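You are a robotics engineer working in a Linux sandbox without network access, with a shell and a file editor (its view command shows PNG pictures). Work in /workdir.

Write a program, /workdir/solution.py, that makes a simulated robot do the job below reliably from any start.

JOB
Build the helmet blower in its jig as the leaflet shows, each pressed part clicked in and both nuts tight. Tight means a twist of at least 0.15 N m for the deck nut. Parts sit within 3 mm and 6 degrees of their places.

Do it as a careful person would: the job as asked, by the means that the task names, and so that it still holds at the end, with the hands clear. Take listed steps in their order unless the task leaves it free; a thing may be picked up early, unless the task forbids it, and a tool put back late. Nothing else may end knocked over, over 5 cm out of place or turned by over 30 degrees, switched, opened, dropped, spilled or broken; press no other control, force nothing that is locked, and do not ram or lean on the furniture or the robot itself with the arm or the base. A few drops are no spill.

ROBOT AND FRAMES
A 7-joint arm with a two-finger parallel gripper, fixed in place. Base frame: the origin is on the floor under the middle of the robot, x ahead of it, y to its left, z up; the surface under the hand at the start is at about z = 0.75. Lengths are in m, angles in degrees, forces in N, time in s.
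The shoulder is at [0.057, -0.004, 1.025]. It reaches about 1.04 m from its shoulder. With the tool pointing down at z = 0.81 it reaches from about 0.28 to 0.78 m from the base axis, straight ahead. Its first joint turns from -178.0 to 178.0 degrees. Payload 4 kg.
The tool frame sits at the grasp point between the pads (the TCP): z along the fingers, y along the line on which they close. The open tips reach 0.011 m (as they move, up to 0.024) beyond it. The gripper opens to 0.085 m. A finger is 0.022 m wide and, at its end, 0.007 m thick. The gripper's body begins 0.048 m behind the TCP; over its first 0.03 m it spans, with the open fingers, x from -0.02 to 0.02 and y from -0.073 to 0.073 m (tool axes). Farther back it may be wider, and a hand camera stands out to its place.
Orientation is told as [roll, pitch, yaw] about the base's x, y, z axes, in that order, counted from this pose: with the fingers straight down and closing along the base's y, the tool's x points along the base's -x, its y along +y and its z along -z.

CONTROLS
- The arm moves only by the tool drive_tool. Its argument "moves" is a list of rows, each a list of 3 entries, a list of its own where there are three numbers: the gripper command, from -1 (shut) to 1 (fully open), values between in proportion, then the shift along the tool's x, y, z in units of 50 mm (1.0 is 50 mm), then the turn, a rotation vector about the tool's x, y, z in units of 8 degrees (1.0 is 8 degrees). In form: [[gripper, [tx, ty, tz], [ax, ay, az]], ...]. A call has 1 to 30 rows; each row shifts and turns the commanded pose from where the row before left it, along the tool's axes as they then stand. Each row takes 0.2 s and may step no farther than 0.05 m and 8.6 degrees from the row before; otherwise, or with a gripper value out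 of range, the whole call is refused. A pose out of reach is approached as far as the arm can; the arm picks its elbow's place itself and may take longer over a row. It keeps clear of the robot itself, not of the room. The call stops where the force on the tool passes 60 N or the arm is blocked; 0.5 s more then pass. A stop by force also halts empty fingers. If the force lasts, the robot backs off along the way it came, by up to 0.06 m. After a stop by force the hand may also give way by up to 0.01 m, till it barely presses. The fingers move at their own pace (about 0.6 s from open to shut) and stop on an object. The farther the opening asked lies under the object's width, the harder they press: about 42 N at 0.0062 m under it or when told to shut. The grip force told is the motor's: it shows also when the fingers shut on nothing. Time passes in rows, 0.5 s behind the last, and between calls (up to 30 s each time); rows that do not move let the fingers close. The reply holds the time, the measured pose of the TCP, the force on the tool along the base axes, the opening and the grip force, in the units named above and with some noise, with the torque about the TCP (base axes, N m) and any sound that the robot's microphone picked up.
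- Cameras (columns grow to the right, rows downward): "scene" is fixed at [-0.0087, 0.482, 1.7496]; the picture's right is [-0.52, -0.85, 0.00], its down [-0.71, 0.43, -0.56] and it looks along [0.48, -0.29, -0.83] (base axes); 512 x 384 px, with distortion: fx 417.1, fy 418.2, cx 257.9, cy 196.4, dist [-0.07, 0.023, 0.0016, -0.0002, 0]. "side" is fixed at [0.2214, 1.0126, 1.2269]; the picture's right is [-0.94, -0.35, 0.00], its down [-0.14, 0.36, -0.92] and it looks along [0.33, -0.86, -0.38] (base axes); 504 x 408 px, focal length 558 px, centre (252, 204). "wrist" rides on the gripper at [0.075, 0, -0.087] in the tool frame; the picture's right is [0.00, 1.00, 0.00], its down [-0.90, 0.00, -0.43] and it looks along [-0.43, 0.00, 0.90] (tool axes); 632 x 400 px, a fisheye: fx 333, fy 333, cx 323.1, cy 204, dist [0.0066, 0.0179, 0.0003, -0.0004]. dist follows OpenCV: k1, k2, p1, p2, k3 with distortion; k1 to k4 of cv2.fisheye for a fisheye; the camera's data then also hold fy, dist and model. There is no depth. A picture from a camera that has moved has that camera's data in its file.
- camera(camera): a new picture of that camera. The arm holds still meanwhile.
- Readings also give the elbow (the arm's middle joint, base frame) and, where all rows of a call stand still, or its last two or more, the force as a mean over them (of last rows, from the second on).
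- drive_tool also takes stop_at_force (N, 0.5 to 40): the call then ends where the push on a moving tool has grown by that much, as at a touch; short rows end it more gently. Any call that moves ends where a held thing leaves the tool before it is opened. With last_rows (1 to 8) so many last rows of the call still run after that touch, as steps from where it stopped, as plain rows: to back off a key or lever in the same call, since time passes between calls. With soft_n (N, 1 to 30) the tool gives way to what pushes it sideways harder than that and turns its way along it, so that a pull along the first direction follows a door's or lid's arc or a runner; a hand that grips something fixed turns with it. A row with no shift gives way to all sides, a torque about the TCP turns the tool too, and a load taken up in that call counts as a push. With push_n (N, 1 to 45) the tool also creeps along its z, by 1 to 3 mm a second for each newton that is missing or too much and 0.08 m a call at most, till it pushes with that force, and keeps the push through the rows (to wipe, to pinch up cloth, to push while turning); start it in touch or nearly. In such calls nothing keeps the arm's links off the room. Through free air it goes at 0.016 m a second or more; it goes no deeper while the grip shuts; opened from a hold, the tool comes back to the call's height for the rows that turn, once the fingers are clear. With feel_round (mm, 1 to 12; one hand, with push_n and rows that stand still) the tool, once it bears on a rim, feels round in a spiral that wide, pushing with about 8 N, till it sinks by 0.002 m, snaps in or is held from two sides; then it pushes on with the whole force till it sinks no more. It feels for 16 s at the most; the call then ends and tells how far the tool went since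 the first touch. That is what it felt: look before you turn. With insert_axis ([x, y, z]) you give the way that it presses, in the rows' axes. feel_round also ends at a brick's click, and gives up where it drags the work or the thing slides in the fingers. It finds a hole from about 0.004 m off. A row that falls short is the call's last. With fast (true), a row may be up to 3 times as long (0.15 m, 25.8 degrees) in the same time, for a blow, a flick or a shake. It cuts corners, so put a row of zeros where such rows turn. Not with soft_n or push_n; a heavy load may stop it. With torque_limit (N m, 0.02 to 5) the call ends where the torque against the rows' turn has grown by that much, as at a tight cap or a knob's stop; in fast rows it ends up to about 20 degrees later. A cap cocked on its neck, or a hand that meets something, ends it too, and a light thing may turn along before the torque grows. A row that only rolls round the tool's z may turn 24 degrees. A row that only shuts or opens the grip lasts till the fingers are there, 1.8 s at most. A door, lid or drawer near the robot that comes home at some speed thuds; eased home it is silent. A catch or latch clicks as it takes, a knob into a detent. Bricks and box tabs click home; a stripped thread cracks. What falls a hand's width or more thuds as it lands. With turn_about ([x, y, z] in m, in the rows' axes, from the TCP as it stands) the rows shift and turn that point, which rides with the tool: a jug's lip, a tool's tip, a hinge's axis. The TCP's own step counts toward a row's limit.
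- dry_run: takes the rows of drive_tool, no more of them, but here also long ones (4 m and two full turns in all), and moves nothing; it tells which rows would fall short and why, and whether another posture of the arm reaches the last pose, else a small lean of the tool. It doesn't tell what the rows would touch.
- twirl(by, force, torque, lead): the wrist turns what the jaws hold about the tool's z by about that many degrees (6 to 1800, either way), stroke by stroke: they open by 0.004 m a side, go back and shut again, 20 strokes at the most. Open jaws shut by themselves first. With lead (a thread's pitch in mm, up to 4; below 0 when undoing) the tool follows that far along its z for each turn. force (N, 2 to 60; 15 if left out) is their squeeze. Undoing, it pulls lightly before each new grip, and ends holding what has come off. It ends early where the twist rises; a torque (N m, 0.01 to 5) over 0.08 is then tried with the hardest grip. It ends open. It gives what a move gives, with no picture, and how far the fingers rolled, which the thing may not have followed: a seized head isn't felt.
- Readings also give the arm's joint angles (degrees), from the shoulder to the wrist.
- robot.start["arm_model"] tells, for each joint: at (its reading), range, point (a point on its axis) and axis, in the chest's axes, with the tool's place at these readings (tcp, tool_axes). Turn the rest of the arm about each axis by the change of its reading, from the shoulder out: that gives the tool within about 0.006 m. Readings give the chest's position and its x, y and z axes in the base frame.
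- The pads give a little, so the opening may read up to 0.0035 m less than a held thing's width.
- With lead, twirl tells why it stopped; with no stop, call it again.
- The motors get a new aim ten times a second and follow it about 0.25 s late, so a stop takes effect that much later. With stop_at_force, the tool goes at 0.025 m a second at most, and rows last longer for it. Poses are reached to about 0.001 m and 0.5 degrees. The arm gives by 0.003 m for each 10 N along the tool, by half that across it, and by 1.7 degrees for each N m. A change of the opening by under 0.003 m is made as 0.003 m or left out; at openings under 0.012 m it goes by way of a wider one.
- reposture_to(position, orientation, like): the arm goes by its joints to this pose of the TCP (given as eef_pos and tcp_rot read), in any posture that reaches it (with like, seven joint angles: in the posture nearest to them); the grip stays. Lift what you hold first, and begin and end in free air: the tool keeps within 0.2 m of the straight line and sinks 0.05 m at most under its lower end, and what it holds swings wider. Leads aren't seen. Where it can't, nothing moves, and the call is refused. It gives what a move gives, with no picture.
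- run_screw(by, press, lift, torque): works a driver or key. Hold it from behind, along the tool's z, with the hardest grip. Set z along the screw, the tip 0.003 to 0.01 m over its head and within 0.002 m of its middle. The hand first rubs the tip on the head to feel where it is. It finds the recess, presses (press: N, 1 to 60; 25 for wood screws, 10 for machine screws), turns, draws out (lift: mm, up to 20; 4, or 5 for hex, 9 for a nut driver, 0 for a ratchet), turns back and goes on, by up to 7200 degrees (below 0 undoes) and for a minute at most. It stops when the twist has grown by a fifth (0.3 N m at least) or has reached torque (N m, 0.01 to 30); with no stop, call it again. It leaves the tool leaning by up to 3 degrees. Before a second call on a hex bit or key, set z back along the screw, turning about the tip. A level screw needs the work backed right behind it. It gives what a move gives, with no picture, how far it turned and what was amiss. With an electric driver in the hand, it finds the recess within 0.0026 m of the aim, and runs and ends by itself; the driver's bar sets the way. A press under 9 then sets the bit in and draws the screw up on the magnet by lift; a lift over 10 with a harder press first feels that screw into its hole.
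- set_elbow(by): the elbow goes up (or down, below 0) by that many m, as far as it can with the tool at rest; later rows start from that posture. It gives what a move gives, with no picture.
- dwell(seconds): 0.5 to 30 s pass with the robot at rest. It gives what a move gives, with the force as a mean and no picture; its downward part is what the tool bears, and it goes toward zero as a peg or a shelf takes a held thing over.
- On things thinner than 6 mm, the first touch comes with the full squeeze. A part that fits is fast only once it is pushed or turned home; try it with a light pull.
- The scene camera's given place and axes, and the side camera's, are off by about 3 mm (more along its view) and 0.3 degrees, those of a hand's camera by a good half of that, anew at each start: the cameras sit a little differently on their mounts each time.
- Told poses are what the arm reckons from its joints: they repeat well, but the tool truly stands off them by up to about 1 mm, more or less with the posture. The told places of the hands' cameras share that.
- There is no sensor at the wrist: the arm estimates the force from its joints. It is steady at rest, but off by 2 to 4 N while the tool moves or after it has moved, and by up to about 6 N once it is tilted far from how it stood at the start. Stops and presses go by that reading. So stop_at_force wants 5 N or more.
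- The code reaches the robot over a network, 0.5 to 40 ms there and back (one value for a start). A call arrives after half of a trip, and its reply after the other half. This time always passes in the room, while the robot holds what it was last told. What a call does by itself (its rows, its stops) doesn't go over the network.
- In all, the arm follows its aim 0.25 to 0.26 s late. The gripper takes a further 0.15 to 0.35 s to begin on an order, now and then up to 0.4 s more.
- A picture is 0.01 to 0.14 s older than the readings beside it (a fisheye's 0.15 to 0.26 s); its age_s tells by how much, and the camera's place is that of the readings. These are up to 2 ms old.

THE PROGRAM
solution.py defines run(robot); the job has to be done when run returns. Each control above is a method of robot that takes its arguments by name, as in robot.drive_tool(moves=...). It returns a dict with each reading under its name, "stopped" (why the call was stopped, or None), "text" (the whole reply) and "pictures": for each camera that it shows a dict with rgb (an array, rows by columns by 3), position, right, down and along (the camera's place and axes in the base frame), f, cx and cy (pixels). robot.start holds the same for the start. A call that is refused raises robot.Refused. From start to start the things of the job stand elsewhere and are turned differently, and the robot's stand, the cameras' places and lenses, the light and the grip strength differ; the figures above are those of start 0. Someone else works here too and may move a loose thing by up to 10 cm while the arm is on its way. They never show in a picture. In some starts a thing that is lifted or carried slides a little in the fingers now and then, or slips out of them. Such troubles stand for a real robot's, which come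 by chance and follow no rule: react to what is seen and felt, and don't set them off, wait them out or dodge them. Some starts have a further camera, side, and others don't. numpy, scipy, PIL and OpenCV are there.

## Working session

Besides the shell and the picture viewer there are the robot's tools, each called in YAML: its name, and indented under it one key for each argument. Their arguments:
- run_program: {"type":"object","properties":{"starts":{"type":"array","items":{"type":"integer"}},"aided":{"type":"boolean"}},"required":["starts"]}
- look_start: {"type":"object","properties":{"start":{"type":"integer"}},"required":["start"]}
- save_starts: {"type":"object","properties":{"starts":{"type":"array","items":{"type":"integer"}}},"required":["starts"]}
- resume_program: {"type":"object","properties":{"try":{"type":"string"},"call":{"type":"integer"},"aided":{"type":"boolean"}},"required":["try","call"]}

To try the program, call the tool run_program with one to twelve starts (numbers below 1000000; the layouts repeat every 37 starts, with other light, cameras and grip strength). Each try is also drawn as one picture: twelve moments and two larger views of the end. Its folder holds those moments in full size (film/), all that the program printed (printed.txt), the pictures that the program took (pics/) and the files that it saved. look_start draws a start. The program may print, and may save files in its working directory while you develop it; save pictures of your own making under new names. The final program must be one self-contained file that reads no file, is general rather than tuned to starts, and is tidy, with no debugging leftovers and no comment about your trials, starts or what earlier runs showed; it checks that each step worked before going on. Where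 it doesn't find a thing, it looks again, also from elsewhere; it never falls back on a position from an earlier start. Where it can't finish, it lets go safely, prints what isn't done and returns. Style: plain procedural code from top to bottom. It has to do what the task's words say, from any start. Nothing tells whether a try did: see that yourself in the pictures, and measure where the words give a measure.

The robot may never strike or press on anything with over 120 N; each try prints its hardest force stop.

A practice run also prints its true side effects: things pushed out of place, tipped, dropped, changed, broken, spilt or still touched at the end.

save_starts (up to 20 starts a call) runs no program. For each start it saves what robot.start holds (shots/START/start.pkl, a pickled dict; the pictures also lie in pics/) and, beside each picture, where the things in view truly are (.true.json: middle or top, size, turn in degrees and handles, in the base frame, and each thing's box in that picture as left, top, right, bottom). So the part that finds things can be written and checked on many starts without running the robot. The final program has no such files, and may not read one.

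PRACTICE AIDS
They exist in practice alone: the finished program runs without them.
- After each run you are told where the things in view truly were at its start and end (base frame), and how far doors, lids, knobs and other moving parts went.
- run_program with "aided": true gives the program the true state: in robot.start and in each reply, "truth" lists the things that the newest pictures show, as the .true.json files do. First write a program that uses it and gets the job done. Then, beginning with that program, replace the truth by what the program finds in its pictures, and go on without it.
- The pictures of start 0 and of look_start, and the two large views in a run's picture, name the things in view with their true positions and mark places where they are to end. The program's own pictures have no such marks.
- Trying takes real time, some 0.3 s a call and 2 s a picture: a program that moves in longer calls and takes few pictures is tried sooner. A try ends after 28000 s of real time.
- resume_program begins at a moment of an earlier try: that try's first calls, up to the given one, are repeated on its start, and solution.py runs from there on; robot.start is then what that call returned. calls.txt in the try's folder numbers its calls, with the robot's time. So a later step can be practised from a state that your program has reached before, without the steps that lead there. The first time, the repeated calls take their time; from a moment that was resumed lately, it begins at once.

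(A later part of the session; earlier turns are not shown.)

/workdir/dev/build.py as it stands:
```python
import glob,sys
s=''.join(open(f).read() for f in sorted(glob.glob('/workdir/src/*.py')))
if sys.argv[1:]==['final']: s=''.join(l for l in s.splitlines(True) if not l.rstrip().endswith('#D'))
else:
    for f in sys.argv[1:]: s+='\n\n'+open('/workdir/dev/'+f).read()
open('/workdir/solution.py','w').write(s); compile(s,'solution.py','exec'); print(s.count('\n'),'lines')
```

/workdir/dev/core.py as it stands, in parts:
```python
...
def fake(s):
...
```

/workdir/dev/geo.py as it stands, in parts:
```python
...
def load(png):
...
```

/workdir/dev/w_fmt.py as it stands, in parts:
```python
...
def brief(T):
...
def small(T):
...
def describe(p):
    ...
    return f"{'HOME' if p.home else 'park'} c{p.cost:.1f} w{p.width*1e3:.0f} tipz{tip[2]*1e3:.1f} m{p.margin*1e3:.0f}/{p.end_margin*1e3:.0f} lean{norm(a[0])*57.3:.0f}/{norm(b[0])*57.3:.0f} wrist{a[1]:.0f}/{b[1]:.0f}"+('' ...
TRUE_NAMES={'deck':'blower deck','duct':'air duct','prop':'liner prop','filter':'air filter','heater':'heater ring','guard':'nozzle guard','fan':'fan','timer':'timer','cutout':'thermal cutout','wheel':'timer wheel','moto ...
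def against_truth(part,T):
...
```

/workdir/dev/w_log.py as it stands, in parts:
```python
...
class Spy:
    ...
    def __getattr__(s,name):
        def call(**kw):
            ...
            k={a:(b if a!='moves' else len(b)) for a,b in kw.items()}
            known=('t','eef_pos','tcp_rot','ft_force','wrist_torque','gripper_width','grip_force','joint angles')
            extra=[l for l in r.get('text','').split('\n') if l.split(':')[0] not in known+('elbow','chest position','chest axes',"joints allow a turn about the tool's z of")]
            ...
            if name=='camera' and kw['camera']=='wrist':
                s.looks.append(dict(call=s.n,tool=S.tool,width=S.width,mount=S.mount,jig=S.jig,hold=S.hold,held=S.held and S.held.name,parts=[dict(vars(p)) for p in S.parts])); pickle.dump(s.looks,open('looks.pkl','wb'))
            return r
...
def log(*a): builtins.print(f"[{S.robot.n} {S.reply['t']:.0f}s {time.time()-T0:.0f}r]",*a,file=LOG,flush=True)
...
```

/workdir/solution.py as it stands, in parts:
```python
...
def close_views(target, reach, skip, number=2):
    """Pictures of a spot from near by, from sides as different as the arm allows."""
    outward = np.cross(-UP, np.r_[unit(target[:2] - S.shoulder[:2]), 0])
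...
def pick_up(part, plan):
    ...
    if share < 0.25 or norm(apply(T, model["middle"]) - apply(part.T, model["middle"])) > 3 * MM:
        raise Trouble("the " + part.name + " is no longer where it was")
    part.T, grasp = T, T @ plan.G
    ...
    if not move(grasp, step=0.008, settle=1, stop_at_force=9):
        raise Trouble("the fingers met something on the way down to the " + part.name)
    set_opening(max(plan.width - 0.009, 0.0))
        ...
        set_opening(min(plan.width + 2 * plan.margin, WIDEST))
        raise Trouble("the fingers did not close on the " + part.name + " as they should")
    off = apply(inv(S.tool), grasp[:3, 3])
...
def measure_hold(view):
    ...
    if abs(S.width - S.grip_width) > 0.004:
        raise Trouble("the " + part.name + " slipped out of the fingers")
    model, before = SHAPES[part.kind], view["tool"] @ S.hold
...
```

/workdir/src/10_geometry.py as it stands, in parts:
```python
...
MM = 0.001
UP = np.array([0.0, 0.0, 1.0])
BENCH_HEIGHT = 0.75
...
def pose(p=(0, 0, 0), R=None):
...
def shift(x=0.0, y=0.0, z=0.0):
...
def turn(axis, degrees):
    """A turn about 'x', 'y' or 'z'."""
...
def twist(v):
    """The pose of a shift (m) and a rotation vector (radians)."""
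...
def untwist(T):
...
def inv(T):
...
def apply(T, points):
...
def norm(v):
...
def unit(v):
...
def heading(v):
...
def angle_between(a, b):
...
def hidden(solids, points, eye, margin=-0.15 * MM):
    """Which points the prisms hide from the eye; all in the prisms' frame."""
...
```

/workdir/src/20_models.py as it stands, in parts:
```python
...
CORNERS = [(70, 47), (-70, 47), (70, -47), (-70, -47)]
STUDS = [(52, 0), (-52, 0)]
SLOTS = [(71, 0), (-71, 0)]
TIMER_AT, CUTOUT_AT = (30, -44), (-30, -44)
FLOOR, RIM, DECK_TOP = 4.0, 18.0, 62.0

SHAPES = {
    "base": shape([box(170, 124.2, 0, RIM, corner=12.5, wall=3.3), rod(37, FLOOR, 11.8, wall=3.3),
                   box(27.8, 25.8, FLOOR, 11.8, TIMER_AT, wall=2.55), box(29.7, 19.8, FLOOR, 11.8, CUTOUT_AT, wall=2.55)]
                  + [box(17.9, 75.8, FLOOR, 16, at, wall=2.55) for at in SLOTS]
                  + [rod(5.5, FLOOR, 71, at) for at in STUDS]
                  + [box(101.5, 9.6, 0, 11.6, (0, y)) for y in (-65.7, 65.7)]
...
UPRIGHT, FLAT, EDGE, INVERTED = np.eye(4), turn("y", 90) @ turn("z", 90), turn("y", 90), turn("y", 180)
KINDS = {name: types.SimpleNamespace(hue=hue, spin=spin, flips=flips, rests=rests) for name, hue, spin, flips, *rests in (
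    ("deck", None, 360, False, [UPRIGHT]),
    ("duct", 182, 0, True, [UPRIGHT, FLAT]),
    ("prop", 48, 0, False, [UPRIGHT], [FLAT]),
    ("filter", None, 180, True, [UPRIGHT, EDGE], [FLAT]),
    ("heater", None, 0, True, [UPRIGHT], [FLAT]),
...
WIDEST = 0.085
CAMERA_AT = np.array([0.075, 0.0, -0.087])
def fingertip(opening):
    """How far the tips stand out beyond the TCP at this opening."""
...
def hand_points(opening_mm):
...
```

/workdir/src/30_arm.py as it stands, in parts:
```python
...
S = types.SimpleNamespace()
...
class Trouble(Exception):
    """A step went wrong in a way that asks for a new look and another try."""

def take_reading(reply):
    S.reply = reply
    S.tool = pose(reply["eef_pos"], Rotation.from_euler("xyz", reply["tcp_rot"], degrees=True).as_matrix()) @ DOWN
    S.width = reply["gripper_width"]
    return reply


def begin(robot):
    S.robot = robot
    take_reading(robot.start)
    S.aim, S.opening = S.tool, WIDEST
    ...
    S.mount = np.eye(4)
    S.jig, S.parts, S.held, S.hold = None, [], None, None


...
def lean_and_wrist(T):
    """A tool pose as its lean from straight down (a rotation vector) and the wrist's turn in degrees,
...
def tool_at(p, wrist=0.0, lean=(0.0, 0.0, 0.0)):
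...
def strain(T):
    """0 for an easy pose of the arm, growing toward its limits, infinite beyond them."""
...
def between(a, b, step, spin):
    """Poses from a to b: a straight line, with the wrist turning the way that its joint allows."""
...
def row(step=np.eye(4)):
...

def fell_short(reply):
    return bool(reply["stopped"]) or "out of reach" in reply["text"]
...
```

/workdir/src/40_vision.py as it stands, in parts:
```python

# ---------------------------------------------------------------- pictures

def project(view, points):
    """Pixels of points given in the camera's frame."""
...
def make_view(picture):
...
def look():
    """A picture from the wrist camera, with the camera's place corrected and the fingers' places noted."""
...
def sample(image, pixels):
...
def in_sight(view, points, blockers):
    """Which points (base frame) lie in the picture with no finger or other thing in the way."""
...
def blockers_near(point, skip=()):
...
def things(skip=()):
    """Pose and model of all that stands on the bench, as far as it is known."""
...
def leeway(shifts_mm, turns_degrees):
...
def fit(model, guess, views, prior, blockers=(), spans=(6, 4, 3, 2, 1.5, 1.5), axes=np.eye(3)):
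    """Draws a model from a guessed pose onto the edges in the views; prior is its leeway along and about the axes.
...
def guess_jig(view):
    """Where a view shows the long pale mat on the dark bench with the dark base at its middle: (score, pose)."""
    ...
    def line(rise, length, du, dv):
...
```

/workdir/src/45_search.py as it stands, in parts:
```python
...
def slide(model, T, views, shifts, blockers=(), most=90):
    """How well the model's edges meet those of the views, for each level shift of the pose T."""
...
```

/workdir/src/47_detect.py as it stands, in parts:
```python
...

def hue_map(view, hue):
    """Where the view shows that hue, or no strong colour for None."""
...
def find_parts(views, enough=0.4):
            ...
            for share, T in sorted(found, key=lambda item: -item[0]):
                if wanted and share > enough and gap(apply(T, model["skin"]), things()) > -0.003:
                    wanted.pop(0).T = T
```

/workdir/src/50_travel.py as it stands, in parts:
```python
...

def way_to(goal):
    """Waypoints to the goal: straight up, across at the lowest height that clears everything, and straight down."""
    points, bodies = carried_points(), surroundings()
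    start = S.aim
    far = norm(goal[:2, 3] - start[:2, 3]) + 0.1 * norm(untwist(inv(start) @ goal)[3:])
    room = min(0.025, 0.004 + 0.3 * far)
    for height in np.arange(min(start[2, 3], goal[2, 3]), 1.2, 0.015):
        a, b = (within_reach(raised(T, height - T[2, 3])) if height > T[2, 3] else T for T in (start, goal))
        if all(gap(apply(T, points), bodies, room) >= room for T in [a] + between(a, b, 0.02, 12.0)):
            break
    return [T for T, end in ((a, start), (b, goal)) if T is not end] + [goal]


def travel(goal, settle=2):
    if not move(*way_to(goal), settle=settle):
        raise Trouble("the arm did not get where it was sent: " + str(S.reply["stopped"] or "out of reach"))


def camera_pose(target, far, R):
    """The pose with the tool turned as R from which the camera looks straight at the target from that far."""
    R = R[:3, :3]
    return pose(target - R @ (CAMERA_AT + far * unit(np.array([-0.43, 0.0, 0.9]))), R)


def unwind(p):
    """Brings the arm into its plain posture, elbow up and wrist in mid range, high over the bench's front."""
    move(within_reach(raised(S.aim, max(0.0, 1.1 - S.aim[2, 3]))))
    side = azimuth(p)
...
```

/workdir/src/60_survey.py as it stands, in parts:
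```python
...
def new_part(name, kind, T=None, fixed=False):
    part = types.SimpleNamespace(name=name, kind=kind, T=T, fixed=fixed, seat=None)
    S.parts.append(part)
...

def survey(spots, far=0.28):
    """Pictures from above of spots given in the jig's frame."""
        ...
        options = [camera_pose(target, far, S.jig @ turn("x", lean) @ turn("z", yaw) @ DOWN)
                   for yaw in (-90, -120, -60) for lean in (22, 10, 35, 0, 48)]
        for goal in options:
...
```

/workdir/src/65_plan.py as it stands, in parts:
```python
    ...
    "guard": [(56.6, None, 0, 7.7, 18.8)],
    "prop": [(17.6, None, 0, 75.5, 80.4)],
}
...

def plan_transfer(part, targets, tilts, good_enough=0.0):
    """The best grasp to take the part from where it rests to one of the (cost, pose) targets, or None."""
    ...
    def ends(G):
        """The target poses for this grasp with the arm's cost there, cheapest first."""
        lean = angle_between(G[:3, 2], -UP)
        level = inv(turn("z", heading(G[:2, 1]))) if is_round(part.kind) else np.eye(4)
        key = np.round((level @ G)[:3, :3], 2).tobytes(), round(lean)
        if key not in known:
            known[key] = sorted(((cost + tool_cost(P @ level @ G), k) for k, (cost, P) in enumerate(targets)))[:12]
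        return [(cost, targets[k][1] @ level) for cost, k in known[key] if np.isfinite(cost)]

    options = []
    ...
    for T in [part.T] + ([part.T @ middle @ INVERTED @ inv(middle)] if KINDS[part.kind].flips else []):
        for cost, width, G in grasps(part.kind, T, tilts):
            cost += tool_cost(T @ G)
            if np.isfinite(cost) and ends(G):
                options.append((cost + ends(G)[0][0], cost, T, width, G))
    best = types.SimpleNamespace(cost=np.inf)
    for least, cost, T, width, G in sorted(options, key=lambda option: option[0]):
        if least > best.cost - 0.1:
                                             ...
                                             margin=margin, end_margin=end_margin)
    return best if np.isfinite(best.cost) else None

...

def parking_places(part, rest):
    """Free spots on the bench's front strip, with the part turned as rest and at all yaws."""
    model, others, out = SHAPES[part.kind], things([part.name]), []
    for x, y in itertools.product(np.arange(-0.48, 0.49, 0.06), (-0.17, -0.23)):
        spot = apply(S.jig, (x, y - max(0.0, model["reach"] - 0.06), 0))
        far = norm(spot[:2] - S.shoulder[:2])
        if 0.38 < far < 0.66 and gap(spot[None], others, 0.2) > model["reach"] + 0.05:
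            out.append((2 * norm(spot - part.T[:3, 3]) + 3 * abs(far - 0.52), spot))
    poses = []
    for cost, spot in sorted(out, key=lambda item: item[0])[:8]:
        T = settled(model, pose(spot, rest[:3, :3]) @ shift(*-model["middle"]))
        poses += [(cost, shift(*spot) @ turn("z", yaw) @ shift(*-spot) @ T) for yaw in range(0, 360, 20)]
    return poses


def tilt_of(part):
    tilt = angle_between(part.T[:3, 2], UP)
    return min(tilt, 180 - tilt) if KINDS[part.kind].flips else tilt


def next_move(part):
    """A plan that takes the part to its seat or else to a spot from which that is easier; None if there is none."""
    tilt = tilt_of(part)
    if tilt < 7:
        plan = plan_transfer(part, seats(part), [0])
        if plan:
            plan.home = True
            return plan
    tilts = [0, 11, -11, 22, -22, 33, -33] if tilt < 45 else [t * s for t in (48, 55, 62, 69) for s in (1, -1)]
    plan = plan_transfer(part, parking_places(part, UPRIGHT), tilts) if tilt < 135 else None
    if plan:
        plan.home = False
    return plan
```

```bash
cd /workdir && python3 - <<'E'
import re
def sub(f,a,b,n=1):
    s=open(f).read(); assert s.count(a)>=1,(f,a); open(f,'w').write(s.replace(a,b) if n==0 else s.replace(a,b,n))
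f='src/30_arm.py'
s=open(f).read()
i=s.index('def fell_short'); 
s=s[:i]+'''def drive(path, **options):
    """One call through these poses. Returns whether it ran to its end."""
    reply = take_reading(S.robot.drive_tool(moves=[row(inv(a) @ b) for a, b in zip([S.aim] + path, path)], **options))
    whole = not reply["stopped"] and "out of reach" not in reply["text"]
    S.aim = path[-1] if whole and "push_n" not in options else S.tool
    return whole


def move(*goals, step=0.045, settle=0, **options):
    """Drives through the goals in turn. Returns whether the tool got there unhindered."""
    path = [S.aim]
    for goal in goals:
        path += between(path[-1], goal, step, 8.0)
    path += [path[-1]] * settle
    for i in range(1, len(path), 30):
        if not drive(path[i:i + 30], **options):
            return False
        miss = untwist(inv(S.aim) @ S.tool)
        if norm(miss[:3]) > 0.004 or norm(miss[3:]) > 0.04:
            drive([S.aim @ twist(miss * min(1.0, 0.045 / norm(miss[:3]), 0.14 / norm(miss[3:])))])
            return False
        S.aim = S.aim @ twist(0.25 * miss)
    return True


def lean_toward(goal, step=0.0025):
    """Aims at a pose beyond what is in the way, so that the arm's own give makes the push."""
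    return drive(between(S.aim, goal, step, 8.0) + [goal] * 2)


def roll(degrees, sink=0.0, **options):
    """Turns the tool about its own axis."""
    n = int(np.ceil(abs(degrees) / 23.9))
    return drive([S.aim @ turn("z", degrees * k / n) for k in range(1, n + 1)], **options)


def set_opening(opening):
    S.opening = min(max(opening, 0.0), WIDEST)
    drive([S.aim] * 3)


def raised(T, height):
    return shift(0, 0, height) @ T
'''.replace(', sink=0.0','')
s=s.replace('''    S.width = reply["gripper_width"]
''','''    S.width = reply["gripper_width"]
    S.clicked = S.clicked or "snap" in reply["text"] or "click" in reply["text"]
''').replace('''    S.robot = robot
''','''    S.robot, S.clicked = robot, False
''').replace('''    S.jig, S.parts, S.held, S.hold = None, [], None, None
''','''    S.jig, S.parts, S.held, S.hold, S.mistaken = None, [], None, None, []
''').replace('''def take_reading''','''class Stuck(Exception):
    """The job can not go on."""


def take_reading''')
open(f,'w').write(s)

f='src/50_travel.py'
s=open(f).read()
i=s.index('def way_to'); j=s.index('def camera_pose')
s=s[:i]+'''def way_to(goal):
    """Waypoints to the goal: straight up, across at the lowest height that clears everything, and straight down."""
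    points, bodies = carried_points(), surroundings()
    start = S.aim
    across = norm(goal[:2, 3] - start[:2, 3])
    room = min(0.025, 0.004 + 0.3 * (across + 0.1 * norm(untwist(inv(start) @ goal)[3:])))
    lowest = min(start[2, 3], goal[2, 3])
    if S.held is None and across > 0.1:
        lowest = max(lowest, BENCH_HEIGHT + 0.135)
    for height in np.arange(min(lowest, 1.19), 1.2, 0.015):
        a, b = (within_reach(raised(T, height - T[2, 3])) if height > T[2, 3] else T for T in (start, goal))
        if all(gap(apply(T, points), bodies, room) >= room for T in [a] + between(a, b, 0.02, 12.0)):
            break
    return [T for T, end in ((a, start), (b, goal)) if T is not end] + [goal]


def travel(goal, settle=2):
    for _ in range(2):
        if move(*way_to(goal), settle=settle):
            return
        if "out of reach" not in S.reply["text"]:
            break
        unwind(goal[:3, 3])
    raise Trouble("the arm did not get where it was sent")


'''+s[j:]
open(f,'w').write(s)

f='src/20_models.py'
sub(f,'SHAPES = {','SHAPES = {')
f='src/65_plan.py'
s=open(f).read()
s=s.replace('''    "prop": [(17.6, None, 0, 75.5, 80.4)],''','''    "prop": [(17.6, None, 0, 75.5, 80.4), (13, None, 0, 30, 60)],''')
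s=s.replace('def plan_transfer(part, targets, tilts, good_enough=0.0):','def plan_transfer(part, targets, tilts):')
s=s.replace('''    best = types.SimpleNamespace(cost=np.inf)
''','''    best = types.SimpleNamespace(cost=9.0)
''').replace("return best if np.isfinite(best.cost) else None","return best if best.cost < 9.0 else None")
s=s.replace('''        for cost, width, G in grasps(part.kind, T, tilts):
''','''        for cost, width, G in grasps(part.kind, T, tilts):
''')
i=s.index('def parking_places')
s=s[:i]+'''def parking_places(part, rest):
    """Free spots on the bench's front strip, with the part turned as rest and at all yaws."""
    model, others, out = SHAPES[part.kind], things([part.name]), []
    here = S.tool[:3, 3] if part is S.held else part.T[:3, 3]
    for x, y in itertools.product(np.arange(-0.48, 0.49, 0.06), (-0.17, -0.23)):
        spot = apply(S.jig, (x, y - max(0.0, model["reach"] - 0.085), 0))
        far = norm(spot[:2] - S.shoulder[:2])
        if 0.36 < far < 0.66 and gap(spot[None], others, 0.2) > model["reach"] + 0.05:
            out.append((2 * norm(spot - here) + 3 * abs(far - 0.52), spot))
    poses = []
    for cost, spot in sorted(out, key=lambda item: item[0])[:8]:
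        T = settled(model, pose(spot, rest[:3, :3]) @ shift(*-model["middle"]))
        poses += [(cost, shift(*spot) @ turn("z", yaw) @ shift(*-spot) @ T) for yaw in range(0, 360, 20)]
    return poses


def tilt_of(part):
    tilt = angle_between(part.T[:3, 2], UP)
    return min(tilt, 180 - tilt) if KINDS[part.kind].flips else tilt


def handy_to_stand_up(part):
    """Parking places for a part on its side, where it lies in line with the robot."""
    poses = []
    for cost, P in parking_places(part, level(part.kind, part.T)):
        off = angle_between(P[:2, 2], S.shoulder[:2] - P[:2, 3])
        if (min(off, 180 - off) if KINDS[part.kind].flips else off) < 25:
            poses.append((cost, P))
    return poses


def both_ways(*tilts):
    return sorted({sign * tilt for tilt in tilts for sign in (1, -1)}, key=abs)


def next_move(part, to_seat=True):
    """A plan that takes the part to its seat or else to a spot from which that is easier; None if there is none."""
    tilt, ways = tilt_of(part), []
    if tilt < 4 and to_seat:
        ways += [(True, seats(part), [0]), (True, seats(part), both_ways(11, 22))]
    if tilt < 45:
        ways += [(False, parking_places(part, UPRIGHT), both_ways(0, 11, 22, 33))]
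    elif tilt < 135:
        ways += [(False, parking_places(part, UPRIGHT), both_ways(48, 55, 62, 69)),
                 (False, handy_to_stand_up(part), both_ways(90, 75, 105, 60, 120))]
    plans = []
    for home, targets, tilts in ways:
        plan = plan_transfer(part, targets, tilts)
        if plan:
            plan.home = home
            if plan.cost < 4.8 or part.parked:
                return plan
            plans.append((plan.cost + len(plans), plan))
    return min(plans, key=lambda item: item[0])[1] if plans else None
'''
s=s.replace('''        level = inv(turn("z", heading(G[:2, 1]))) if is_round(part.kind) else np.eye(4)
        key = np.round((level @ G)[:3, :3], 2).tobytes(), round(lean)
        if key not in known:
            known[key] = sorted(((cost + tool_cost(P @ level @ G), k) for k, (cost, P) in enumerate(targets)))[:12]
        return [(cost, targets[k][1] @ level) for cost, k in known[key] if np.isfinite(cost)]
''','''        spun = inv(turn("z", heading(G[:2, 1]))) if is_round(part.kind) else np.eye(4)
        key = np.round((spun @ G)[:3, :3], 2).tobytes()
        if key not in known:
            known[key] = sorted(((cost + tool_cost(P @ spun @ G), k) for k, (cost, P) in enumerate(targets)))[:12]
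        return [(cost, targets[k][1] @ spun) for cost, k in known[key] if np.isfinite(cost)]
''').replace('''        lean = angle_between(G[:3, 2], -UP)
''','')
open(f,'w').write(s)

f='src/47_detect.py'
sub(f,'''def hue_map(''','''def level(kind, T):
    """The pose turned about the part's middle by the least that makes it stand or lie level."""
    up = T[2, :3]
    if abs(up[2]) > 0.7 or KINDS[kind].spin >= 90:
        down_to = np.sign(up) * np.eye(3)[np.abs(up).argmax()]
    else:
        down_to = unit(up * [1, 1, 0])
    middle = shift(*SHAPES[kind]["middle"])
    return T @ middle @ twist(np.r_[0, 0, 0, unit(np.cross(down_to, up)) * np.radians(angle_between(up, down_to))]) @ inv(middle)


def hue_map(''')
sub(f,'''                if wanted and share > enough and gap(apply(T, model["skin"]), things()) > -0.003:
''','''                tried = any(kind == other and norm(T[:3, 3] - spot) < 0.008 for other, spot in S.mistaken)
                if wanted and share > enough and not tried and gap(apply(T, model["skin"]), things()) > -0.003:
''')
f='src/60_survey.py'
sub(f,'T=T, fixed=fixed, seat=None)','T=T, fixed=fixed, parked=False, last_seen=None)')
sub(f,'''def survey(spots, far=0.28):''','''WHOLE_BENCH = [(x, 0.0) for x in np.linspace(-0.42, 0.42, 7)] + [(x, -0.13) for x in np.linspace(0.42, -0.42, 5)]
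WHOLE_BENCH_AGAIN = [(x, -0.2) for x in np.linspace(-0.45, 0.45, 6)] + [(x, 0.05) for x in np.linspace(0.49, -0.49, 8)]


def survey(spots, yaws=(-90, -120, -60)):''')
sub(f,'''                   for yaw in (-90, -120, -60) for lean in (22, 10, 35, 0, 48)]''','''                   for far in (0.28, 0.34) for yaw in yaws for lean in (22, 10, 35, 0, 48)]''')
open(f,'a').write('''

def search_for(part):
    """Looks for a part whose place is not known: round where it was last seen, then over the whole bench."""
    rounds = [(WHOLE_BENCH, (-90, -120, -60)), (WHOLE_BENCH_AGAIN, (-60, -120, -90))]
    if part.last_seen is not None:
        x, y, _ = apply(inv(S.jig), part.last_seen)
        near = [(x + dx, min(y + dy, 0.08)) for dx, dy in ((-0.08, 0.04), (0.08, 0.04), (0.08, -0.08), (-0.08, -0.08))]
        rounds.insert(0, (near, (-90, -120, -60)))
    for spots, yaws in rounds:
        find_parts(survey(spots, yaws))
        if part.T is not None:
            return
    raise Stuck("the " + part.name + " can not be found")
''')
E
cat > src/70_handle.py <<'E'


# ---------------------------------------------------------------- looking closely

def close_views(target, reach, skip, number=2):
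    """Pictures of a spot from near by, from sides as different as the arm allows."""
    outward = np.cross(-UP, np.r_[unit(target[:2] - S.shoulder[:2]), 0])
    bodies, blockers = surroundings(), blockers_near(target, skip)
    around = target + reach * np.array([(0.7, 0, 0), (-0.7, 0, 0), (0, 0.7, 0), (0, -0.7, 0), (0, 0, 0)])
    points, options = hand_points(round(S.opening / MM))[::2], []
    for wrist, lean in itertools.product(range(-120, 121, 30), (0, 14, 28, 42)):
        for far in max(0.16, 0.12 + 0.9 * reach) + np.arange(0, 0.17, 0.02):
            goal = camera_pose(target, far, tool_at(target, wrist, np.radians(lean) * outward))
            if np.isfinite(strain(goal)) and gap(apply(goal, points), bodies, 0.018) >= 0.018:
                eye, hid = apply(goal, CAMERA_AT), np.zeros(len(around), bool)
                for T, prisms in blockers:
                    hid |= hidden(prisms, apply(inv(T), around), apply(inv(T), eye))
                options.append((strain(goal) + 10 * far + 3 * hid.mean() + lean / 100, goal, unit(eye - target)))
                break
    views, taken = [], []
    while options and len(views) < number:
        costs = [cost + 0.2 * abs(lean_and_wrist(goal)[1] - lean_and_wrist(S.aim)[1]) / 90
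                 + sum(max(0, 48 - angle_between(way, other)) for other in taken) / 12 for cost, goal, way in options]
        _, goal, way = options.pop(int(np.argmin(costs)))
        travel(goal)
        views.append(look())
        taken.append(way)
    return views


def shaft_hole_contrast(T, views):
    """How much darker than its surroundings the timer shaft's hole would be, if the deck stood at T."""
    ring = np.array([(np.cos(a), np.sin(a), 0) for a in np.arange(8) * np.pi / 4])
    points = apply(T, (np.r_[TIMER_AT, 44] + np.vstack([1.2 * ring, 6 * ring])) * MM)
    total = 0.0
    for view in views:
        if in_sight(view, points, [(T, SHAPES["deck"]["solids"])]).all():
            grey = sample(view["image"], project(view, apply(inv(view["T"]), points))[None])[0].mean(1)
            total += grey[8:].mean() - grey[:8].mean()
    return total


def inspect(part):
    """Measures where a loose part rests, and forgets its place if it is not there."""
    model = SHAPES[part.kind]
    set_opening(0.06)
    views = close_views(apply(part.T, model["middle"]), model["reach"], [part.name])
    blockers = blockers_near(part.T[:3, 3], [part.name])
    guess = best_match(model, [part.T], views, 8 * MM, 0.75 * MM, blockers)[0][1]
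    found = [fit(model, T, views, leeway(3, 5), blockers) for T in look_alikes(part.kind, guess)]
    T, share = max(found, key=lambda item: shaft_hole_contrast(item[0], views) if part.kind == "deck" else item[1])
    log("inspect", part.name, [round(f[1], 2) for f in found], brief(T), "moved", small(inv(part.T) @ T), against_truth(part, T))  #D
    if part.kind == "deck": log("holes", [shaft_hole_contrast(f[0], views) for f in found])  #D
    flat = settled(model, level(part.kind, T))
    if angle_between(flat[2, :3], T[2, :3]) < 5 and abs(apply(flat, model["middle"])[2] - apply(T, model["middle"])[2]) < 2 * MM:
        flat, flat_share = fit(model, flat, views, leeway((2, 2, 0.1), (0.01, 0.01, 3)), blockers, (3, 2, 1.5, 1.5))
        log("flat", round(flat_share, 2), small(inv(T) @ flat), against_truth(part, flat))  #D
        if flat_share > 0.8 * share:
            T, share = flat, max(share, flat_share)
    if share > 0.3 and colour_share(part.kind, T, views, blockers) > 0.3:
        part.T = T
    else:
        lose(part, part.T[:3, 3])


def lose(part, spot):
    part.T, part.last_seen, part.parked = None, spot, False


def locate(part):
    """Makes sure of a loose part's place, searching for it where need be."""
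    for _ in range(4):
        searched = part.T is None
        if searched:
            search_for(part)
        inspect(part)
        if part.T is not None:
            return
        if searched:
            S.mistaken.append((part.kind, part.last_seen))
    raise Stuck("the " + part.name + " can not be found")


# ---------------------------------------------------------------- taking and putting down

def height_to_clear(part, tool):
    """How far the open hand has to rise from that pose for its tips to be over the part."""
    tips = apply(tool, hand_points(round(S.opening / MM)))[:, 2].min()
    return max(apply(part.T, SHAPES[part.kind]["skin"])[:, 2].max() - tips, 0.005) + 0.01


def pick_up(part, plan):
    model, part.T = SHAPES[part.kind], plan.T
    S.opening = min(plan.width + 2 * plan.margin, WIDEST)
    hover = height_to_clear(part, part.T @ plan.G)
    travel(within_reach(raised(part.T @ plan.G, hover)), settle=3)
    T, share = fit(model, part.T, [look()], leeway((2, 2, 0.05), (0.01, 0.01, 2)), blockers_near(part.T[:3, 3], [part.name]))
    log("hover", round(share, 2), small(inv(part.T) @ T))  #D
    if share < 0.22 or norm(apply(T, model["middle"]) - apply(part.T, model["middle"])) > 3 * MM:
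        raise Trouble("the " + part.name + " is no longer where it was")
    part.T = shift(*apply(T, model["middle"]) - apply(part.T, model["middle"])) @ part.T if is_round(part.kind) else T
    grasp = part.T @ plan.G
    move(raised(grasp, hover - 0.005))
    if not move(grasp, step=0.005, settle=1, stop_at_force=8):
        raise Trouble("the fingers met something on the way down to the " + part.name)
    set_opening(plan.width - 0.009)
    log("grip", round(S.width / MM, 2), "of", plan.width / MM, S.reply["grip_force"], small(inv(grasp) @ S.tool))  #D
    if not -0.0045 < S.width - plan.width < 0.0015:
        set_opening(plan.width + 2 * plan.margin)
        raise Trouble("the fingers did not close on the " + part.name + " as they should")
    off = apply(inv(S.tool), grasp[:3, 3])
    S.held, S.hold, S.plan, S.grip_width = part, shift(off[0], 0, off[2]) @ inv(plan.G), plan, S.width
    S.hold, S.hold_share = fit_hold(look(), S.hold, (1.0, 0.05, 0.05), 0.05)
    log("gripped", round(S.hold_share, 2), small(S.hold @ plan.G), against_truth(part, S.tool @ S.hold))  #D
    if not move(within_reach(raised(S.aim, 0.02)), step=0.008):
        raise Trouble("the " + part.name + " did not come up")


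def fit_hold(view, hold, shifts, pivot):
    """Fits the held part in a picture, with that leeway along the tool's axes and about the closing line."""
    tool = view["tool"]
    T, share = fit(SHAPES[S.held.kind], tool @ hold, [view], leeway(shifts, (0.05, pivot, 0.3)),
                   blockers_near(tool[:3, 3]), (4, 3, 2, 1.5, 1.5), tool[:3, :3])
    return inv(tool) @ T, share


def still_held():
    return S.width > S.grip_width - 0.004


def follow_slide(view):
    """Sees whether the part has slid in the fingers, and if so, how."""
    if not still_held():
        raise Trouble("the " + S.held.name + " slipped out of the fingers")
    model, tool = SHAPES[S.held.kind], view["tool"]
    hold, share = fit_hold(view, S.hold, (1.5, 0.05, 0.05), 0.05)
    moved = norm(apply(hold, model["middle"]) - apply(S.hold, model["middle"]))
    log("hold", round(share, 2), small(hold @ inv(S.hold)), against_truth(S.held, tool @ S.hold))  #D
    if moved < 0.8 * MM and share > 0.7 * S.hold_share:
        return
    guesses = [raised(tool, -drop) @ turn("y", pivot) @ S.hold
               for drop in np.arange(0, 0.0121, 0.0015) for pivot in both_ways(0, 3, 6, 10, 15, 20)]
    shifts = square_of_shifts(1 * MM, 1 * MM)
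    scores = [slide(model, T, [view], shifts).max() - 0.002 * angle_between(T[:3, 2], (tool @ S.hold)[:3, 2]) for T in guesses]
    slid, slid_share = fit_hold(view, inv(tool) @ guesses[int(np.argmax(scores))], (0.5, 0.05, 1.5), 1.0)
    log("SLID?", round(slid_share, 2), small(slid @ inv(S.hold)), against_truth(S.held, tool @ slid))  #D
    if slid_share > max(0.3, share + 0.08) or (moved > 0.8 * MM and slid_share > max(0.3, share - 0.03)):
        S.hold, S.hold_share = slid, slid_share


def tool_for(target):
    """The tool pose that puts the held part at the target; a round part may keep the turn that was planned."""
    if is_round(S.held.kind):
        now = (S.plan.P @ S.plan.G @ S.hold)[:3, :3]
        target = pose(target[:3, 3], Rotation.from_rotvec(np.cross(now[:, 2], target[:3, 2])).as_matrix() @ now)
    return target @ inv(S.hold)


def let_go():
    part = S.held
    part.T, S.held = S.tool @ S.hold, None
    set_opening(S.plan.width + 2 * S.plan.end_margin)
    move(within_reach(raised(S.aim, height_to_clear(part, S.tool))), step=0.012, settle=2)


def put_down():
    part = S.held
    travel(raised(tool_for(S.plan.P), 0.015), settle=3)
    follow_slide(look())
    goal = tool_for(S.plan.P)
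    move(raised(goal, 0.007))
    move(raised(goal, -1 * MM), step=0.002, settle=1, stop_at_force=7)
    log("put", small(inv(goal) @ S.tool), S.reply["ft_force"], S.reply["stopped"])  #D
    let_go()
    part.parked = True


def free_the_hand():
    """After a trouble: sets down what the hand still holds, notes what it has lost, and rises."""
    drive([S.aim] * 3)
    part = S.held
    if part is not None and not still_held():
        lose(part, S.tool[:3, 3])
        S.held = None
    move(within_reach(raised(S.aim, 0.03)), step=0.01)
    if S.held is not None:
        plan, bodies = S.plan, surroundings()
        places = [(cost + tool_cost(P @ plan.G), P) for cost, P in parking_places(part, plan.P)]
        roomy = (P for cost, P in sorted(places, key=lambda item: item[0]) if np.isfinite(cost)
                 and np.isfinite(room_for_hand(P @ plan.G, plan.width, bodies, (P, SHAPES[part.kind]))[0]))
        plan.P = next(roomy, plan.T)
        put_down()
E
cat > src/75_fit.py <<'E'


# ---------------------------------------------------------------- fitting parts

CLICKS_IN = ("motor", "fan", "timer", "cutout", "wheel", "duct", "guard", "prop")
NUT_RESTS = 0.006


def line_up(part):
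    """Brings the held part just over its seat, by what one picture shows of both. Returns the seated tool pose."""
    host, P = named(part.host), S.plan.P
    if not move(raised(tool_for(P), part.depth + 0.005), step=0.005, settle=2, stop_at_force=8):
        move(raised(S.aim, 0.004), settle=2)
    view = look()
    follow_slide(view)
    blockers = blockers_near(P[:3, 3], [host.name]) + [(S.tool @ S.hold, SHAPES[part.kind]["solids"])]
    T, share = fit(SHAPES[host.kind], host.T, [view], leeway((1, 1, 0.1), (0.01, 0.01, 0.2)), blockers, (3, 2, 1.5, 1.5))
    log("host", round(share, 2), small(inv(host.T) @ T))  #D
    return tool_for(T @ inv(host.T) @ P if share > 0.25 else P)


def over_seat(goal):
    return S.tool[2, 3] - goal[2, 3]


def enter(part, attempt):
    """Lowers the held part into its seat till it bears. Returns the seated tool pose, or None if it stays on the rim."""
    goal = line_up(part)
    move(raised(goal, part.depth + 0.002), settle=1)
    log("lined", small(inv(raised(goal, part.depth + 0.002)) @ S.tool), against_truth(part, S.tool @ S.hold))  #D
    move(raised(goal, NUT_RESTS - 0.0025 if part.kind == "nut" else -0.001), step=0.0015, settle=1, stop_at_force=6)
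    log("entered", round(over_seat(goal) / MM, 1), "of", part.depth / MM, small(inv(goal) @ S.tool), S.reply["ft_force"], bool(S.reply["stopped"]), S.clicked, against_truth(part, S.tool @ S.hold))  #D
    if over_seat(goal) > part.depth - 0.0015:
        drive([S.aim] * 2, push_n=8, feel_round=2.5 + attempt, insert_axis=(-S.tool[2, :3]).tolist())
        log("felt", round(over_seat(goal) / MM, 1), small(inv(goal) @ S.tool), S.reply["text"].split("\n")[-2:], S.clicked, against_truth(part, S.tool @ S.hold))  #D
    if over_seat(goal) > part.depth - 0.0015:
        return None
    return raised(S.tool, -over_seat(goal))


def press_home(part, goal):
    """Pushes the part down, harder if it has to. Returns whether it clicked in, or lies on its seat."""
    for beyond in (0.006, 0.013) if part.kind in CLICKS_IN else (0.003,):
        if not S.clicked:
            lean_toward(raised(goal, -beyond))
            log("pressed", beyond, round(over_seat(goal) / MM, 1), small(inv(goal) @ S.tool), S.reply["ft_force"], S.clicked, against_truth(part, S.tool @ S.hold))  #D
    lean_toward(raised(goal, over_seat(goal)), 0.01)
    log("eased", round(over_seat(goal) / MM, 1), small(inv(goal) @ S.tool), S.reply["ft_force"])  #D
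    return S.clicked or over_seat(goal) < 0.0015


def insert(part):
    """Puts the held part into its seat and returns the tool pose there."""
    travel(raised(tool_for(S.plan.P), part.approach), settle=2)
    if part.kind == "deck":
        follow_slide(look())
        move(raised(tool_for(S.plan.P), part.approach))
    for attempt in range(3):
        S.clicked = False
        goal = enter(part, attempt)
        if goal is not None and (part.kind == "nut" or press_home(part, goal)):
            return goal
        move(raised(S.aim, part.depth + 0.006 - (over_seat(goal) if goal is not None else part.depth)), step=0.005)
    raise Trouble("the " + part.name + " does not go in")


def check_seat(part):
    """Looks whether the part that was let go sits where it should."""
    model, seat = SHAPES[part.kind], S.plan.P
    T, share = fit(model, seat, [look()], leeway((2, 2, 0.3), (1.5, 1.5, 2)), blockers_near(seat[:3, 3], [part.name]))
    off = norm(apply(T, model["middle"]) - apply(seat, model["middle"]))
    log("seat", part.name, round(share, 2), round(off / MM, 1), small(inv(seat) @ T), S.clicked, against_truth(part, seat))  #D
    if not S.clicked and (share < 0.2 or off > 2.5 * MM or angle_between(T[:3, 2], UP) > 2.5):
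        part.T = T
        raise Trouble("the " + part.name + " does not sit right")
    part.T, part.fixed = seat, True


def twist_felt():
    return S.reply["wrist_torque"][2]


def screw_down(part):
    """Runs a nut that rests on its stud down, stroke by stroke, and tightens it."""
    width, seat = S.plan.width, S.plan.P[2, 3]
    part.T, S.held = S.tool @ S.hold, None
    centre = part.T[:2, 3]
    set_opening(width + 0.007)
    for stroke in range(13):
        start = tool_at(np.r_[centre, seat + max(0.005, 0.009 - 0.0006 * stroke) + fingertip(width)], 119)
        if stroke:
            roll(lean_and_wrist(S.aim)[1] - 119)
        if not move(start, settle=1):
            raise Trouble("the hand can not turn round the " + part.name)
        set_opening(width - 0.0035)
        if abs(S.width - width) > 0.003:
            raise Trouble("the " + part.name + " is not between the fingers")
        log("shut", stroke, round(S.width / MM, 1), S.reply["grip_force"], S.reply["ft_force"], twist_felt())  #D
        free = roll(238, torque_limit=0.3)
        log("stroke", round(lean_and_wrist(S.tool)[1]), free, S.reply["ft_force"], twist_felt(), S.reply["joint angles"], heard(), against_truth(part, S.plan.P))  #D
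        set_opening(width + 0.007)
        if not free and stroke >= 5:
            break
    roll(lean_and_wrist(S.aim)[1] - 40)
    move(tool_at(np.r_[centre, seat + 0.005 + fingertip(width)], 40), settle=1)
    set_opening(0.0)
    log("hard", S.reply["grip_force"], twist_felt(), against_truth(part, S.plan.P))  #D
    for step in range(12):
        roll(5)
        log("tighten", round(lean_and_wrist(S.tool)[1], 1), twist_felt(), heard(), against_truth(part, S.plan.P))  #D
        if part.name == "left nut" and twist_felt() > 0.35:
            break
    set_opening(width + 0.007)
    part.T = S.plan.P
    move(raised(S.aim, height_to_clear(part, S.tool)), step=0.012, settle=2)
E
cat > src/90_job.py <<'E'


# ---------------------------------------------------------------- the job

def list_parts():
    """The leaflet's steps: each part, the part that takes it, its seat there and how deep it goes in (mm)."""
    steps = [("motor", "motor", "base", (0, 0, FLOOR), 8), ("fan", "fan", "base", (0, 0, 35), 11)]
    steps += [(side + " filter", "filter", "base", (*at, FLOOR), 12) for side, at in zip(("right", "left"), SLOTS)]
    steps += [("timer", "timer", "base", (*TIMER_AT, FLOOR), 8), ("cutout", "cutout", "base", (*CUTOUT_AT, FLOOR), 8),
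              ("deck", "deck", "base", (0, 0, RIM), 14)]
    steps += [(side + " nut", "nut", "deck", (*at, 44), 9) for side, at in zip(("right", "left"), STUDS)]
    steps += [("timer wheel", "wheel", "deck", (*TIMER_AT, 45), 10), ("heater ring", "heater", "deck", (0, 0, 44), 15),
              ("duct", "duct", "deck", (0, 0, 44), 15), ("guard", "guard", "duct", (0, 0, 82.3), 7.7)]
    steps += [("prop " + str(k + 1), "prop", "deck", (*at, 44), 9) for k, at in enumerate(CORNERS)]
    for name, kind, host, seat, depth in steps:
        part = new_part(name, kind)
        part.host, part.seat, part.depth = host, shift(*np.array(seat) * MM), depth * MM
        part.approach = {"deck": 65, "duct": 42}.get(kind, depth + 15) * MM


def look_round():
    """Finds the jig and the parts."""
    _, S.jig = guess_jig(make_view(S.robot.start["pictures"]["scene"]))
    unwind(apply(S.jig, (-0.25, 0, 0)))
    views = survey(WHOLE_BENCH)
    S.jig = find_base(views)
    base = new_part("base", "base", S.jig, fixed=True)
    list_parts()
    calibrate()
    base.T = S.jig
    for view in views:
        view["T"] = view["told"] @ S.mount
    find_parts(views)
    if any(part.T is None for part in S.parts):
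        find_parts(views + survey(WHOLE_BENCH_AGAIN, (-60, -120, -90)))
    log("found", [(p.name, p.T is not None and brief(p.T)) for p in S.parts if p.T is None])  #D


def loose_parts():
    return [part for part in S.parts if not part.fixed and part.T is not None]


def take_nearest(part):
    """Of the loose parts of one kind, lets the one nearest to the robot stand for this step."""
    alike = [other for other in loose_parts() if other.kind == part.kind]
    if alike:
        other = min(alike, key=lambda item: norm(item.T[:2, 3] - S.shoulder[:2]))
        for key in ("T", "parked", "last_seen"):
            vars(part)[key], vars(other)[key] = vars(other)[key], vars(part)[key]


def clear_a_neighbour(part):
    """Moves away one of the loose parts that stand nearest to this one."""
    skin = apply(part.T, SHAPES[part.kind]["skin"])
    near = [(gap(skin, [(other.T, SHAPES[other.kind])], 0.08), other) for other in loose_parts() if other is not part]
    for far, other in sorted(near, key=lambda item: item[0]):
        if far < 0.08 and not other.parked:
            locate(other)
            plan = next_move(other, to_seat=False)
            log("plan neighbour", other.name, describe(plan))  #D
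            if plan:
                pick_up(other, plan)
                put_down()
                return
    raise Stuck("the " + part.name + " can not be gripped where it is")


def advance(part):
    """One transfer toward the part's seat."""
    locate(part)
    plan = next_move(part)
    log("plan", part.name, describe(plan))  #D
    if plan is None:
        clear_a_neighbour(part)
        return
    pick_up(part, plan)
    if not plan.home:
        put_down()
        return
    insert(part)
    if part.kind == "nut":
        screw_down(part)
    else:
        let_go()
    check_seat(part)


def fit_part(part):
    take_nearest(part)
    hand_is_free = True
    for _ in range(12):
        try:
            if not hand_is_free:
                free_the_hand()
                hand_is_free = True
            advance(part)
        except Trouble as trouble:
            print(trouble)
            log("TROUBLE", trouble, S.reply["stopped"])  #D
            hand_is_free = False
        if part.fixed:
            return
    raise Stuck("the " + part.name + " could not be fitted")


def build():
    for part in S.parts:
        checkpoint(part)  #D
        if not part.fixed:
            fit_part(part)


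def run(robot):
    begin(robot)
    try:
        look_round()
        build()
    except (Stuck, Trouble) as reason:
        print("Not done:", reason)
        log("STUCK", reason)  #D
    move(within_reach(raised(S.aim, 0.1)))
    log("FINISHED", [p.name for p in S.parts if not p.fixed])  #D
E
cat >> dev/w_fmt.py <<'E'
def heard(): return [l for l in S.reply['text'].split('\n') if l.startswith('heard')]
def checkpoint(part):
    pickle.dump({k:v for k,v in vars(S).items() if k not in('robot','reply')},open(f'state{S.robot.n}.pkl','wb')); log('CHECKPOINT',part.name)
E
sed -i "s/parts=\[dict(vars(p)) for p in S.parts\])/parts=[dict(vars(p)) for p in S.parts],truth=s.truth)/" dev/w_log.py
cat > dev/t6.py <<'E'
exec(open('/workdir/dev/core.py').read()); exec(open('/workdir/dev/w_fmt.py').read())
for s in sys.argv[1:]:
    fake(int(s)); S.jig,S.mount=np.load(f'/workdir/runs/008_start{s}/calib.npy')
    new_part('base','base',S.jig,True); list_parts()
    for n,k,T in pickle.load(open(f'/workdir/tmp/parts{s}.pkl','rb'))[1:]:
        q=next(p for p in S.parts if p.kind==k and p.T is None); F=settled(SHAPES[k],level(k,T)); q.T=F if angle_between(F[2,:3],T[2,:3])<5 else T
    print('start',s); t1=time.time()
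    for p in S.parts[1:]:
        take_nearest(p)
        for i in range(4):
            t0=time.time(); was=brief(p.T); plan=next_move(p)
            if len(sys.argv)==2 or plan is None or not plan.home or plan.cost>4.5 or lean_and_wrist(plan.P@plan.G)[0].any() and norm(lean_and_wrist(plan.P@plan.G)[0])>.1: print(' ',p.name,was,describe(plan),f'{time.time()-t0:.1f}s')
            if plan is None: break
            p.T=plan.P; p.parked=True
            if plan.home: break
        p.T=seat_of(p); p.fixed=True
    print(f'  {time.time()-t1:.0f}s')
E
python3 dev/build.py w_fmt.py w_log.py; (OMP_NUM_THREADS=1 python3 dev/t6.py 4 10 19 > tmp/o1.txt 2>&1 & OMP_NUM_THREADS=1 python3 dev/t6.py 30 1 26 > tmp/o2.txt 2>&1; wait); cat tmp/o1.txt tmp/o2.txt | cut -c1-170
```

```text
1740 lines
start 4
  motor (65.6,142.2,8.5 yaw165.0 tilt90.0) park c3.6 w30 tipz17.6 m5/5 lean28/62 wrist86/-44 to(240.0,-170.0,-6.0 yaw90.1 tilt0.0) 3.2s
  timer (360.0,-93.9,7.1 yaw178.3 tilt90.0) None 0.1s
  cutout (280.8,-30.0,6.8 yaw136.8 tilt90.0) park c3.5 w24 tipz20.0 m5/5 lean21/69 wrist-93/28 to(360.0,-170.0,-6.0 yaw150.1 tilt0.0) 2.4s
  timer wheel (421.8,81.4,0.0 yaw0.0 tilt0.0) HOME c3.8 w23 tipz5.3 m5/5 lean11/11 wrist-2/15 2.8s
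  31s
start 10
  left filter (69.0,94.9,0.0 yaw108.0 tilt90.0) park c3.4 w70 tipz37.3 m5/5 lean15/15 wrist32/-6 to(163.9,-187.8,0.0 yaw48.0 tilt90.0) 2.9s
  left filter (163.9,-187.8,0.0 yaw48.0 tilt90.0) park c3.3 w70 tipz26.7 m5/5 lean21/69 wrist-6/-40 to(180.0,-170.0,-6.0 yaw15.1 tilt0.0) 1.8s
  timer (416.3,-58.2,9.8 yaw-105.8 tilt90.0) park c2.6 w22 tipz26.7 m5/5 lean42/48 wrist32/59 to(240.0,-230.0,-6.0 yaw15.1 tilt0.0) 0.7s
  cutout (291.3,-10.4,6.8 yaw13.4 tilt90.0) None 1.9s
  right nut (-216.3,-94.0,-6.0 yaw0.0 tilt0.0) HOME c3.5 w22 tipz6.5 m5/5 lean11/11 wrist-11/-44 6.0s
  heater ring (220.9,66.7,0.0 yaw0.0 tilt0.0) HOME c1.9 w42 tipz22.1 m5/5 lean11/11 wrist-47/-3 5.3s
  duct (279.6,8.4,28.4 yaw87.9 tilt90.0) park c2.4 w57 tipz34.6 m5/5 lean42/48 wrist30/-68 to(180.0,-170.0,-6.0 yaw-104.9 tilt0.0) 1.1s
  guard (367.8,18.8,0.0 yaw40.0 tilt0.0) HOME c3.8 w57 tipz14.2 m5/5 lean22/22 wrist4/-3 3.8s
  44s
start 19
  motor (36.1,149.8,8.5 yaw-105.7 tilt90.0) park c3.1 w30 tipz14.5 m5/5 lean42/48 wrist-7/-66 to(240.0,-170.0,-6.0 yaw-105.0 tilt0.0) 1.5s
  timer (369.0,-33.8,9.8 yaw141.6 tilt90.0) park c2.5 w22 tipz8.9 m5/5 lean0/0 wrist-90/8 to(256.4,-139.8,3.8 yaw-118.4 tilt90.0) 2.1s
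  timer (256.4,-139.8,3.8 yaw-118.4 tilt90.0) park c2.6 w22 tipz26.7 m5/5 lean35/55 wrist9/70 to(240.0,-170.0,-6.0 yaw35.0 tilt0.0) 1.1s
  cutout (310.9,-65.3,6.8 yaw-5.3 tilt90.0) park c4.1 w24 tipz16.0 m5/5 lean21/69 wrist122/-29 to(240.0,-170.0,-6.0 yaw115.0 tilt0.0) 2.7s
  timer wheel (448.2,-58.0,-2.5 yaw-0.0 tilt18.0) park c6.1 w23 tipz5.6 m5/5 lean11/22 wrist-16/-3 to(300.0,-170.0,-6.0 yaw15.0 tilt0.0) 2.2s
  duct (319.9,40.2,0.0 yaw0.0 tilt0.0) HOME c0.6 w57 tipz48.2 m5/5 lean11/11 wrist2/7 1.1s
  guard (451.5,10.5,-1.7 yaw31.7 tilt10.0) park c2.9 w57 tipz12.1 m5/5 lean23/33 wrist-34/-8 to(240.0,-170.0,-6.0 yaw61.3 tilt0.0) 1.4s
  38s
start 30
  motor (-77.0,121.1,8.5 yaw-6.2 tilt90.0) park c3.4 w30 tipz14.5 m5/5 lean42/48 wrist81/59 to(-300.0,-170.0,-6.0 yaw95.1 tilt0.0) 1.5s
  timer (338.3,74.8,9.8 yaw-0.3 tilt90.0) None 0.5s
  cutout (273.0,-70.7,6.8 yaw70.1 tilt90.0) park c1.9 w24 tipz16.0 m5/5 lean0/0 wrist10/-2 to(291.1,-180.6,0.8 yaw50.1 tilt90.0) 3.8s
  cutout (291.1,-180.6,0.8 yaw50.1 tilt90.0) park c2.9 w24 tipz16.0 m5/5 lean21/69 wrist-2/-28 to(300.0,-170.0,-6.0 yaw115.1 tilt0.0) 2.0s
  left nut (-450.1,30.1,-2.7 yaw-3.4 tilt16.0) park c4.8 w22 tipz6.7 m5/5 lean11/22 wrist26/16 to(-360.0,-170.0,-6.0 yaw-8.2 tilt0.0) 2.4s
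  timer wheel (452.9,-53.6,-6.0 yaw-0.0 tilt0.0) HOME c4.9 w23 tipz5.3 m5/5 lean11/11 wrist-48/5 10.0s
  prop 4 (-389.8,57.3,0.0 yaw0.0 tilt0.0) HOME c1.5 w13 tipz28.8 m5/5 lean11/11 wrist-15/-6 15.0s
  55s
start 1
  motor (94.8,95.4,8.5 yaw117.7 tilt90.0) park c3.8 w30 tipz12.4 m5/5 lean0/0 wrist-147/-9 to(376.4,-157.3,8.5 yaw-142.3 tilt90.0) 1.4s
  motor (376.4,-157.3,8.5 yaw-142.3 tilt90.0) park c2.9 w30 tipz17.1 m5/5 lean35/55 wrist-10/-76 to(420.0,-170.0,-6.0 yaw-125.0 tilt0.0) 1.7s
  timer (469.3,-49.0,4.9 yaw132.8 tilt83.2) park c3.8 w22 tipz17.8 m5/5 lean16/69 wrist85/24 to(420.0,-170.0,-6.0 yaw154.9 tilt0.0) 1.4s
  right nut (-445.8,-90.1,-3.7 yaw-5.0 tilt16.7) park c3.0 w22 tipz4.0 m5/5 lean17/0 wrist-66/-12 to(-360.0,-170.0,-6.0 yaw48.9 tilt0.0) 5.5s
  left nut (-438.4,62.8,0.0 yaw-0.1 tilt0.0) HOME c3.4 w22 tipz6.0 m5/5 lean11/11 wrist37/52 2.1s
  prop 4 (-390.1,58.2,0.0 yaw0.0 tilt0.0) HOME c1.5 w13 tipz28.8 m5/5 lean11/11 wrist-5/-11 18.9s
  52s
start 26
  motor (100.7,-32.6,14.5 yaw-0.7 tilt90.0) park c2.9 w30 tipz14.5 m5/5 lean42/48 wrist-75/-40 to(180.0,-170.0,-6.0 yaw114.9 tilt0.0) 2.5s
  timer (365.4,-79.8,10.4 yaw-148.4 tilt97.4) park c3.7 w22 tipz13.3 m5/5 lean51/48 wrist-25/-65 to(300.0,-170.0,-6.0 yaw-105.1 tilt0.0) 2.2s
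  cutout (226.5,-23.0,6.8 yaw68.8 tilt90.0) park c2.0 w24 tipz12.0 m5/5 lean0/0 wrist3/-3 to(309.1,-159.6,0.8 yaw-131.2 tilt90.0) 3.0s
  cutout (309.1,-159.6,0.8 yaw-131.2 tilt90.0) park c2.9 w24 tipz16.0 m5/5 lean21/69 wrist-3/-28 to(300.0,-170.0,-6.0 yaw114.9 tilt0.0) 1.5s
  guard (404.5,39.9,0.0 yaw-0.3 tilt0.0) HOME c3.0 w57 tipz10.8 m5/5 lean11/11 wrist4/2 3.3s
  prop 4 (-389.6,58.6,0.0 yaw-0.0 tilt0.0) HOME c1.5 w13 tipz28.8 m5/5 lean11/11 wrist0/10 15.2s
  47s
```

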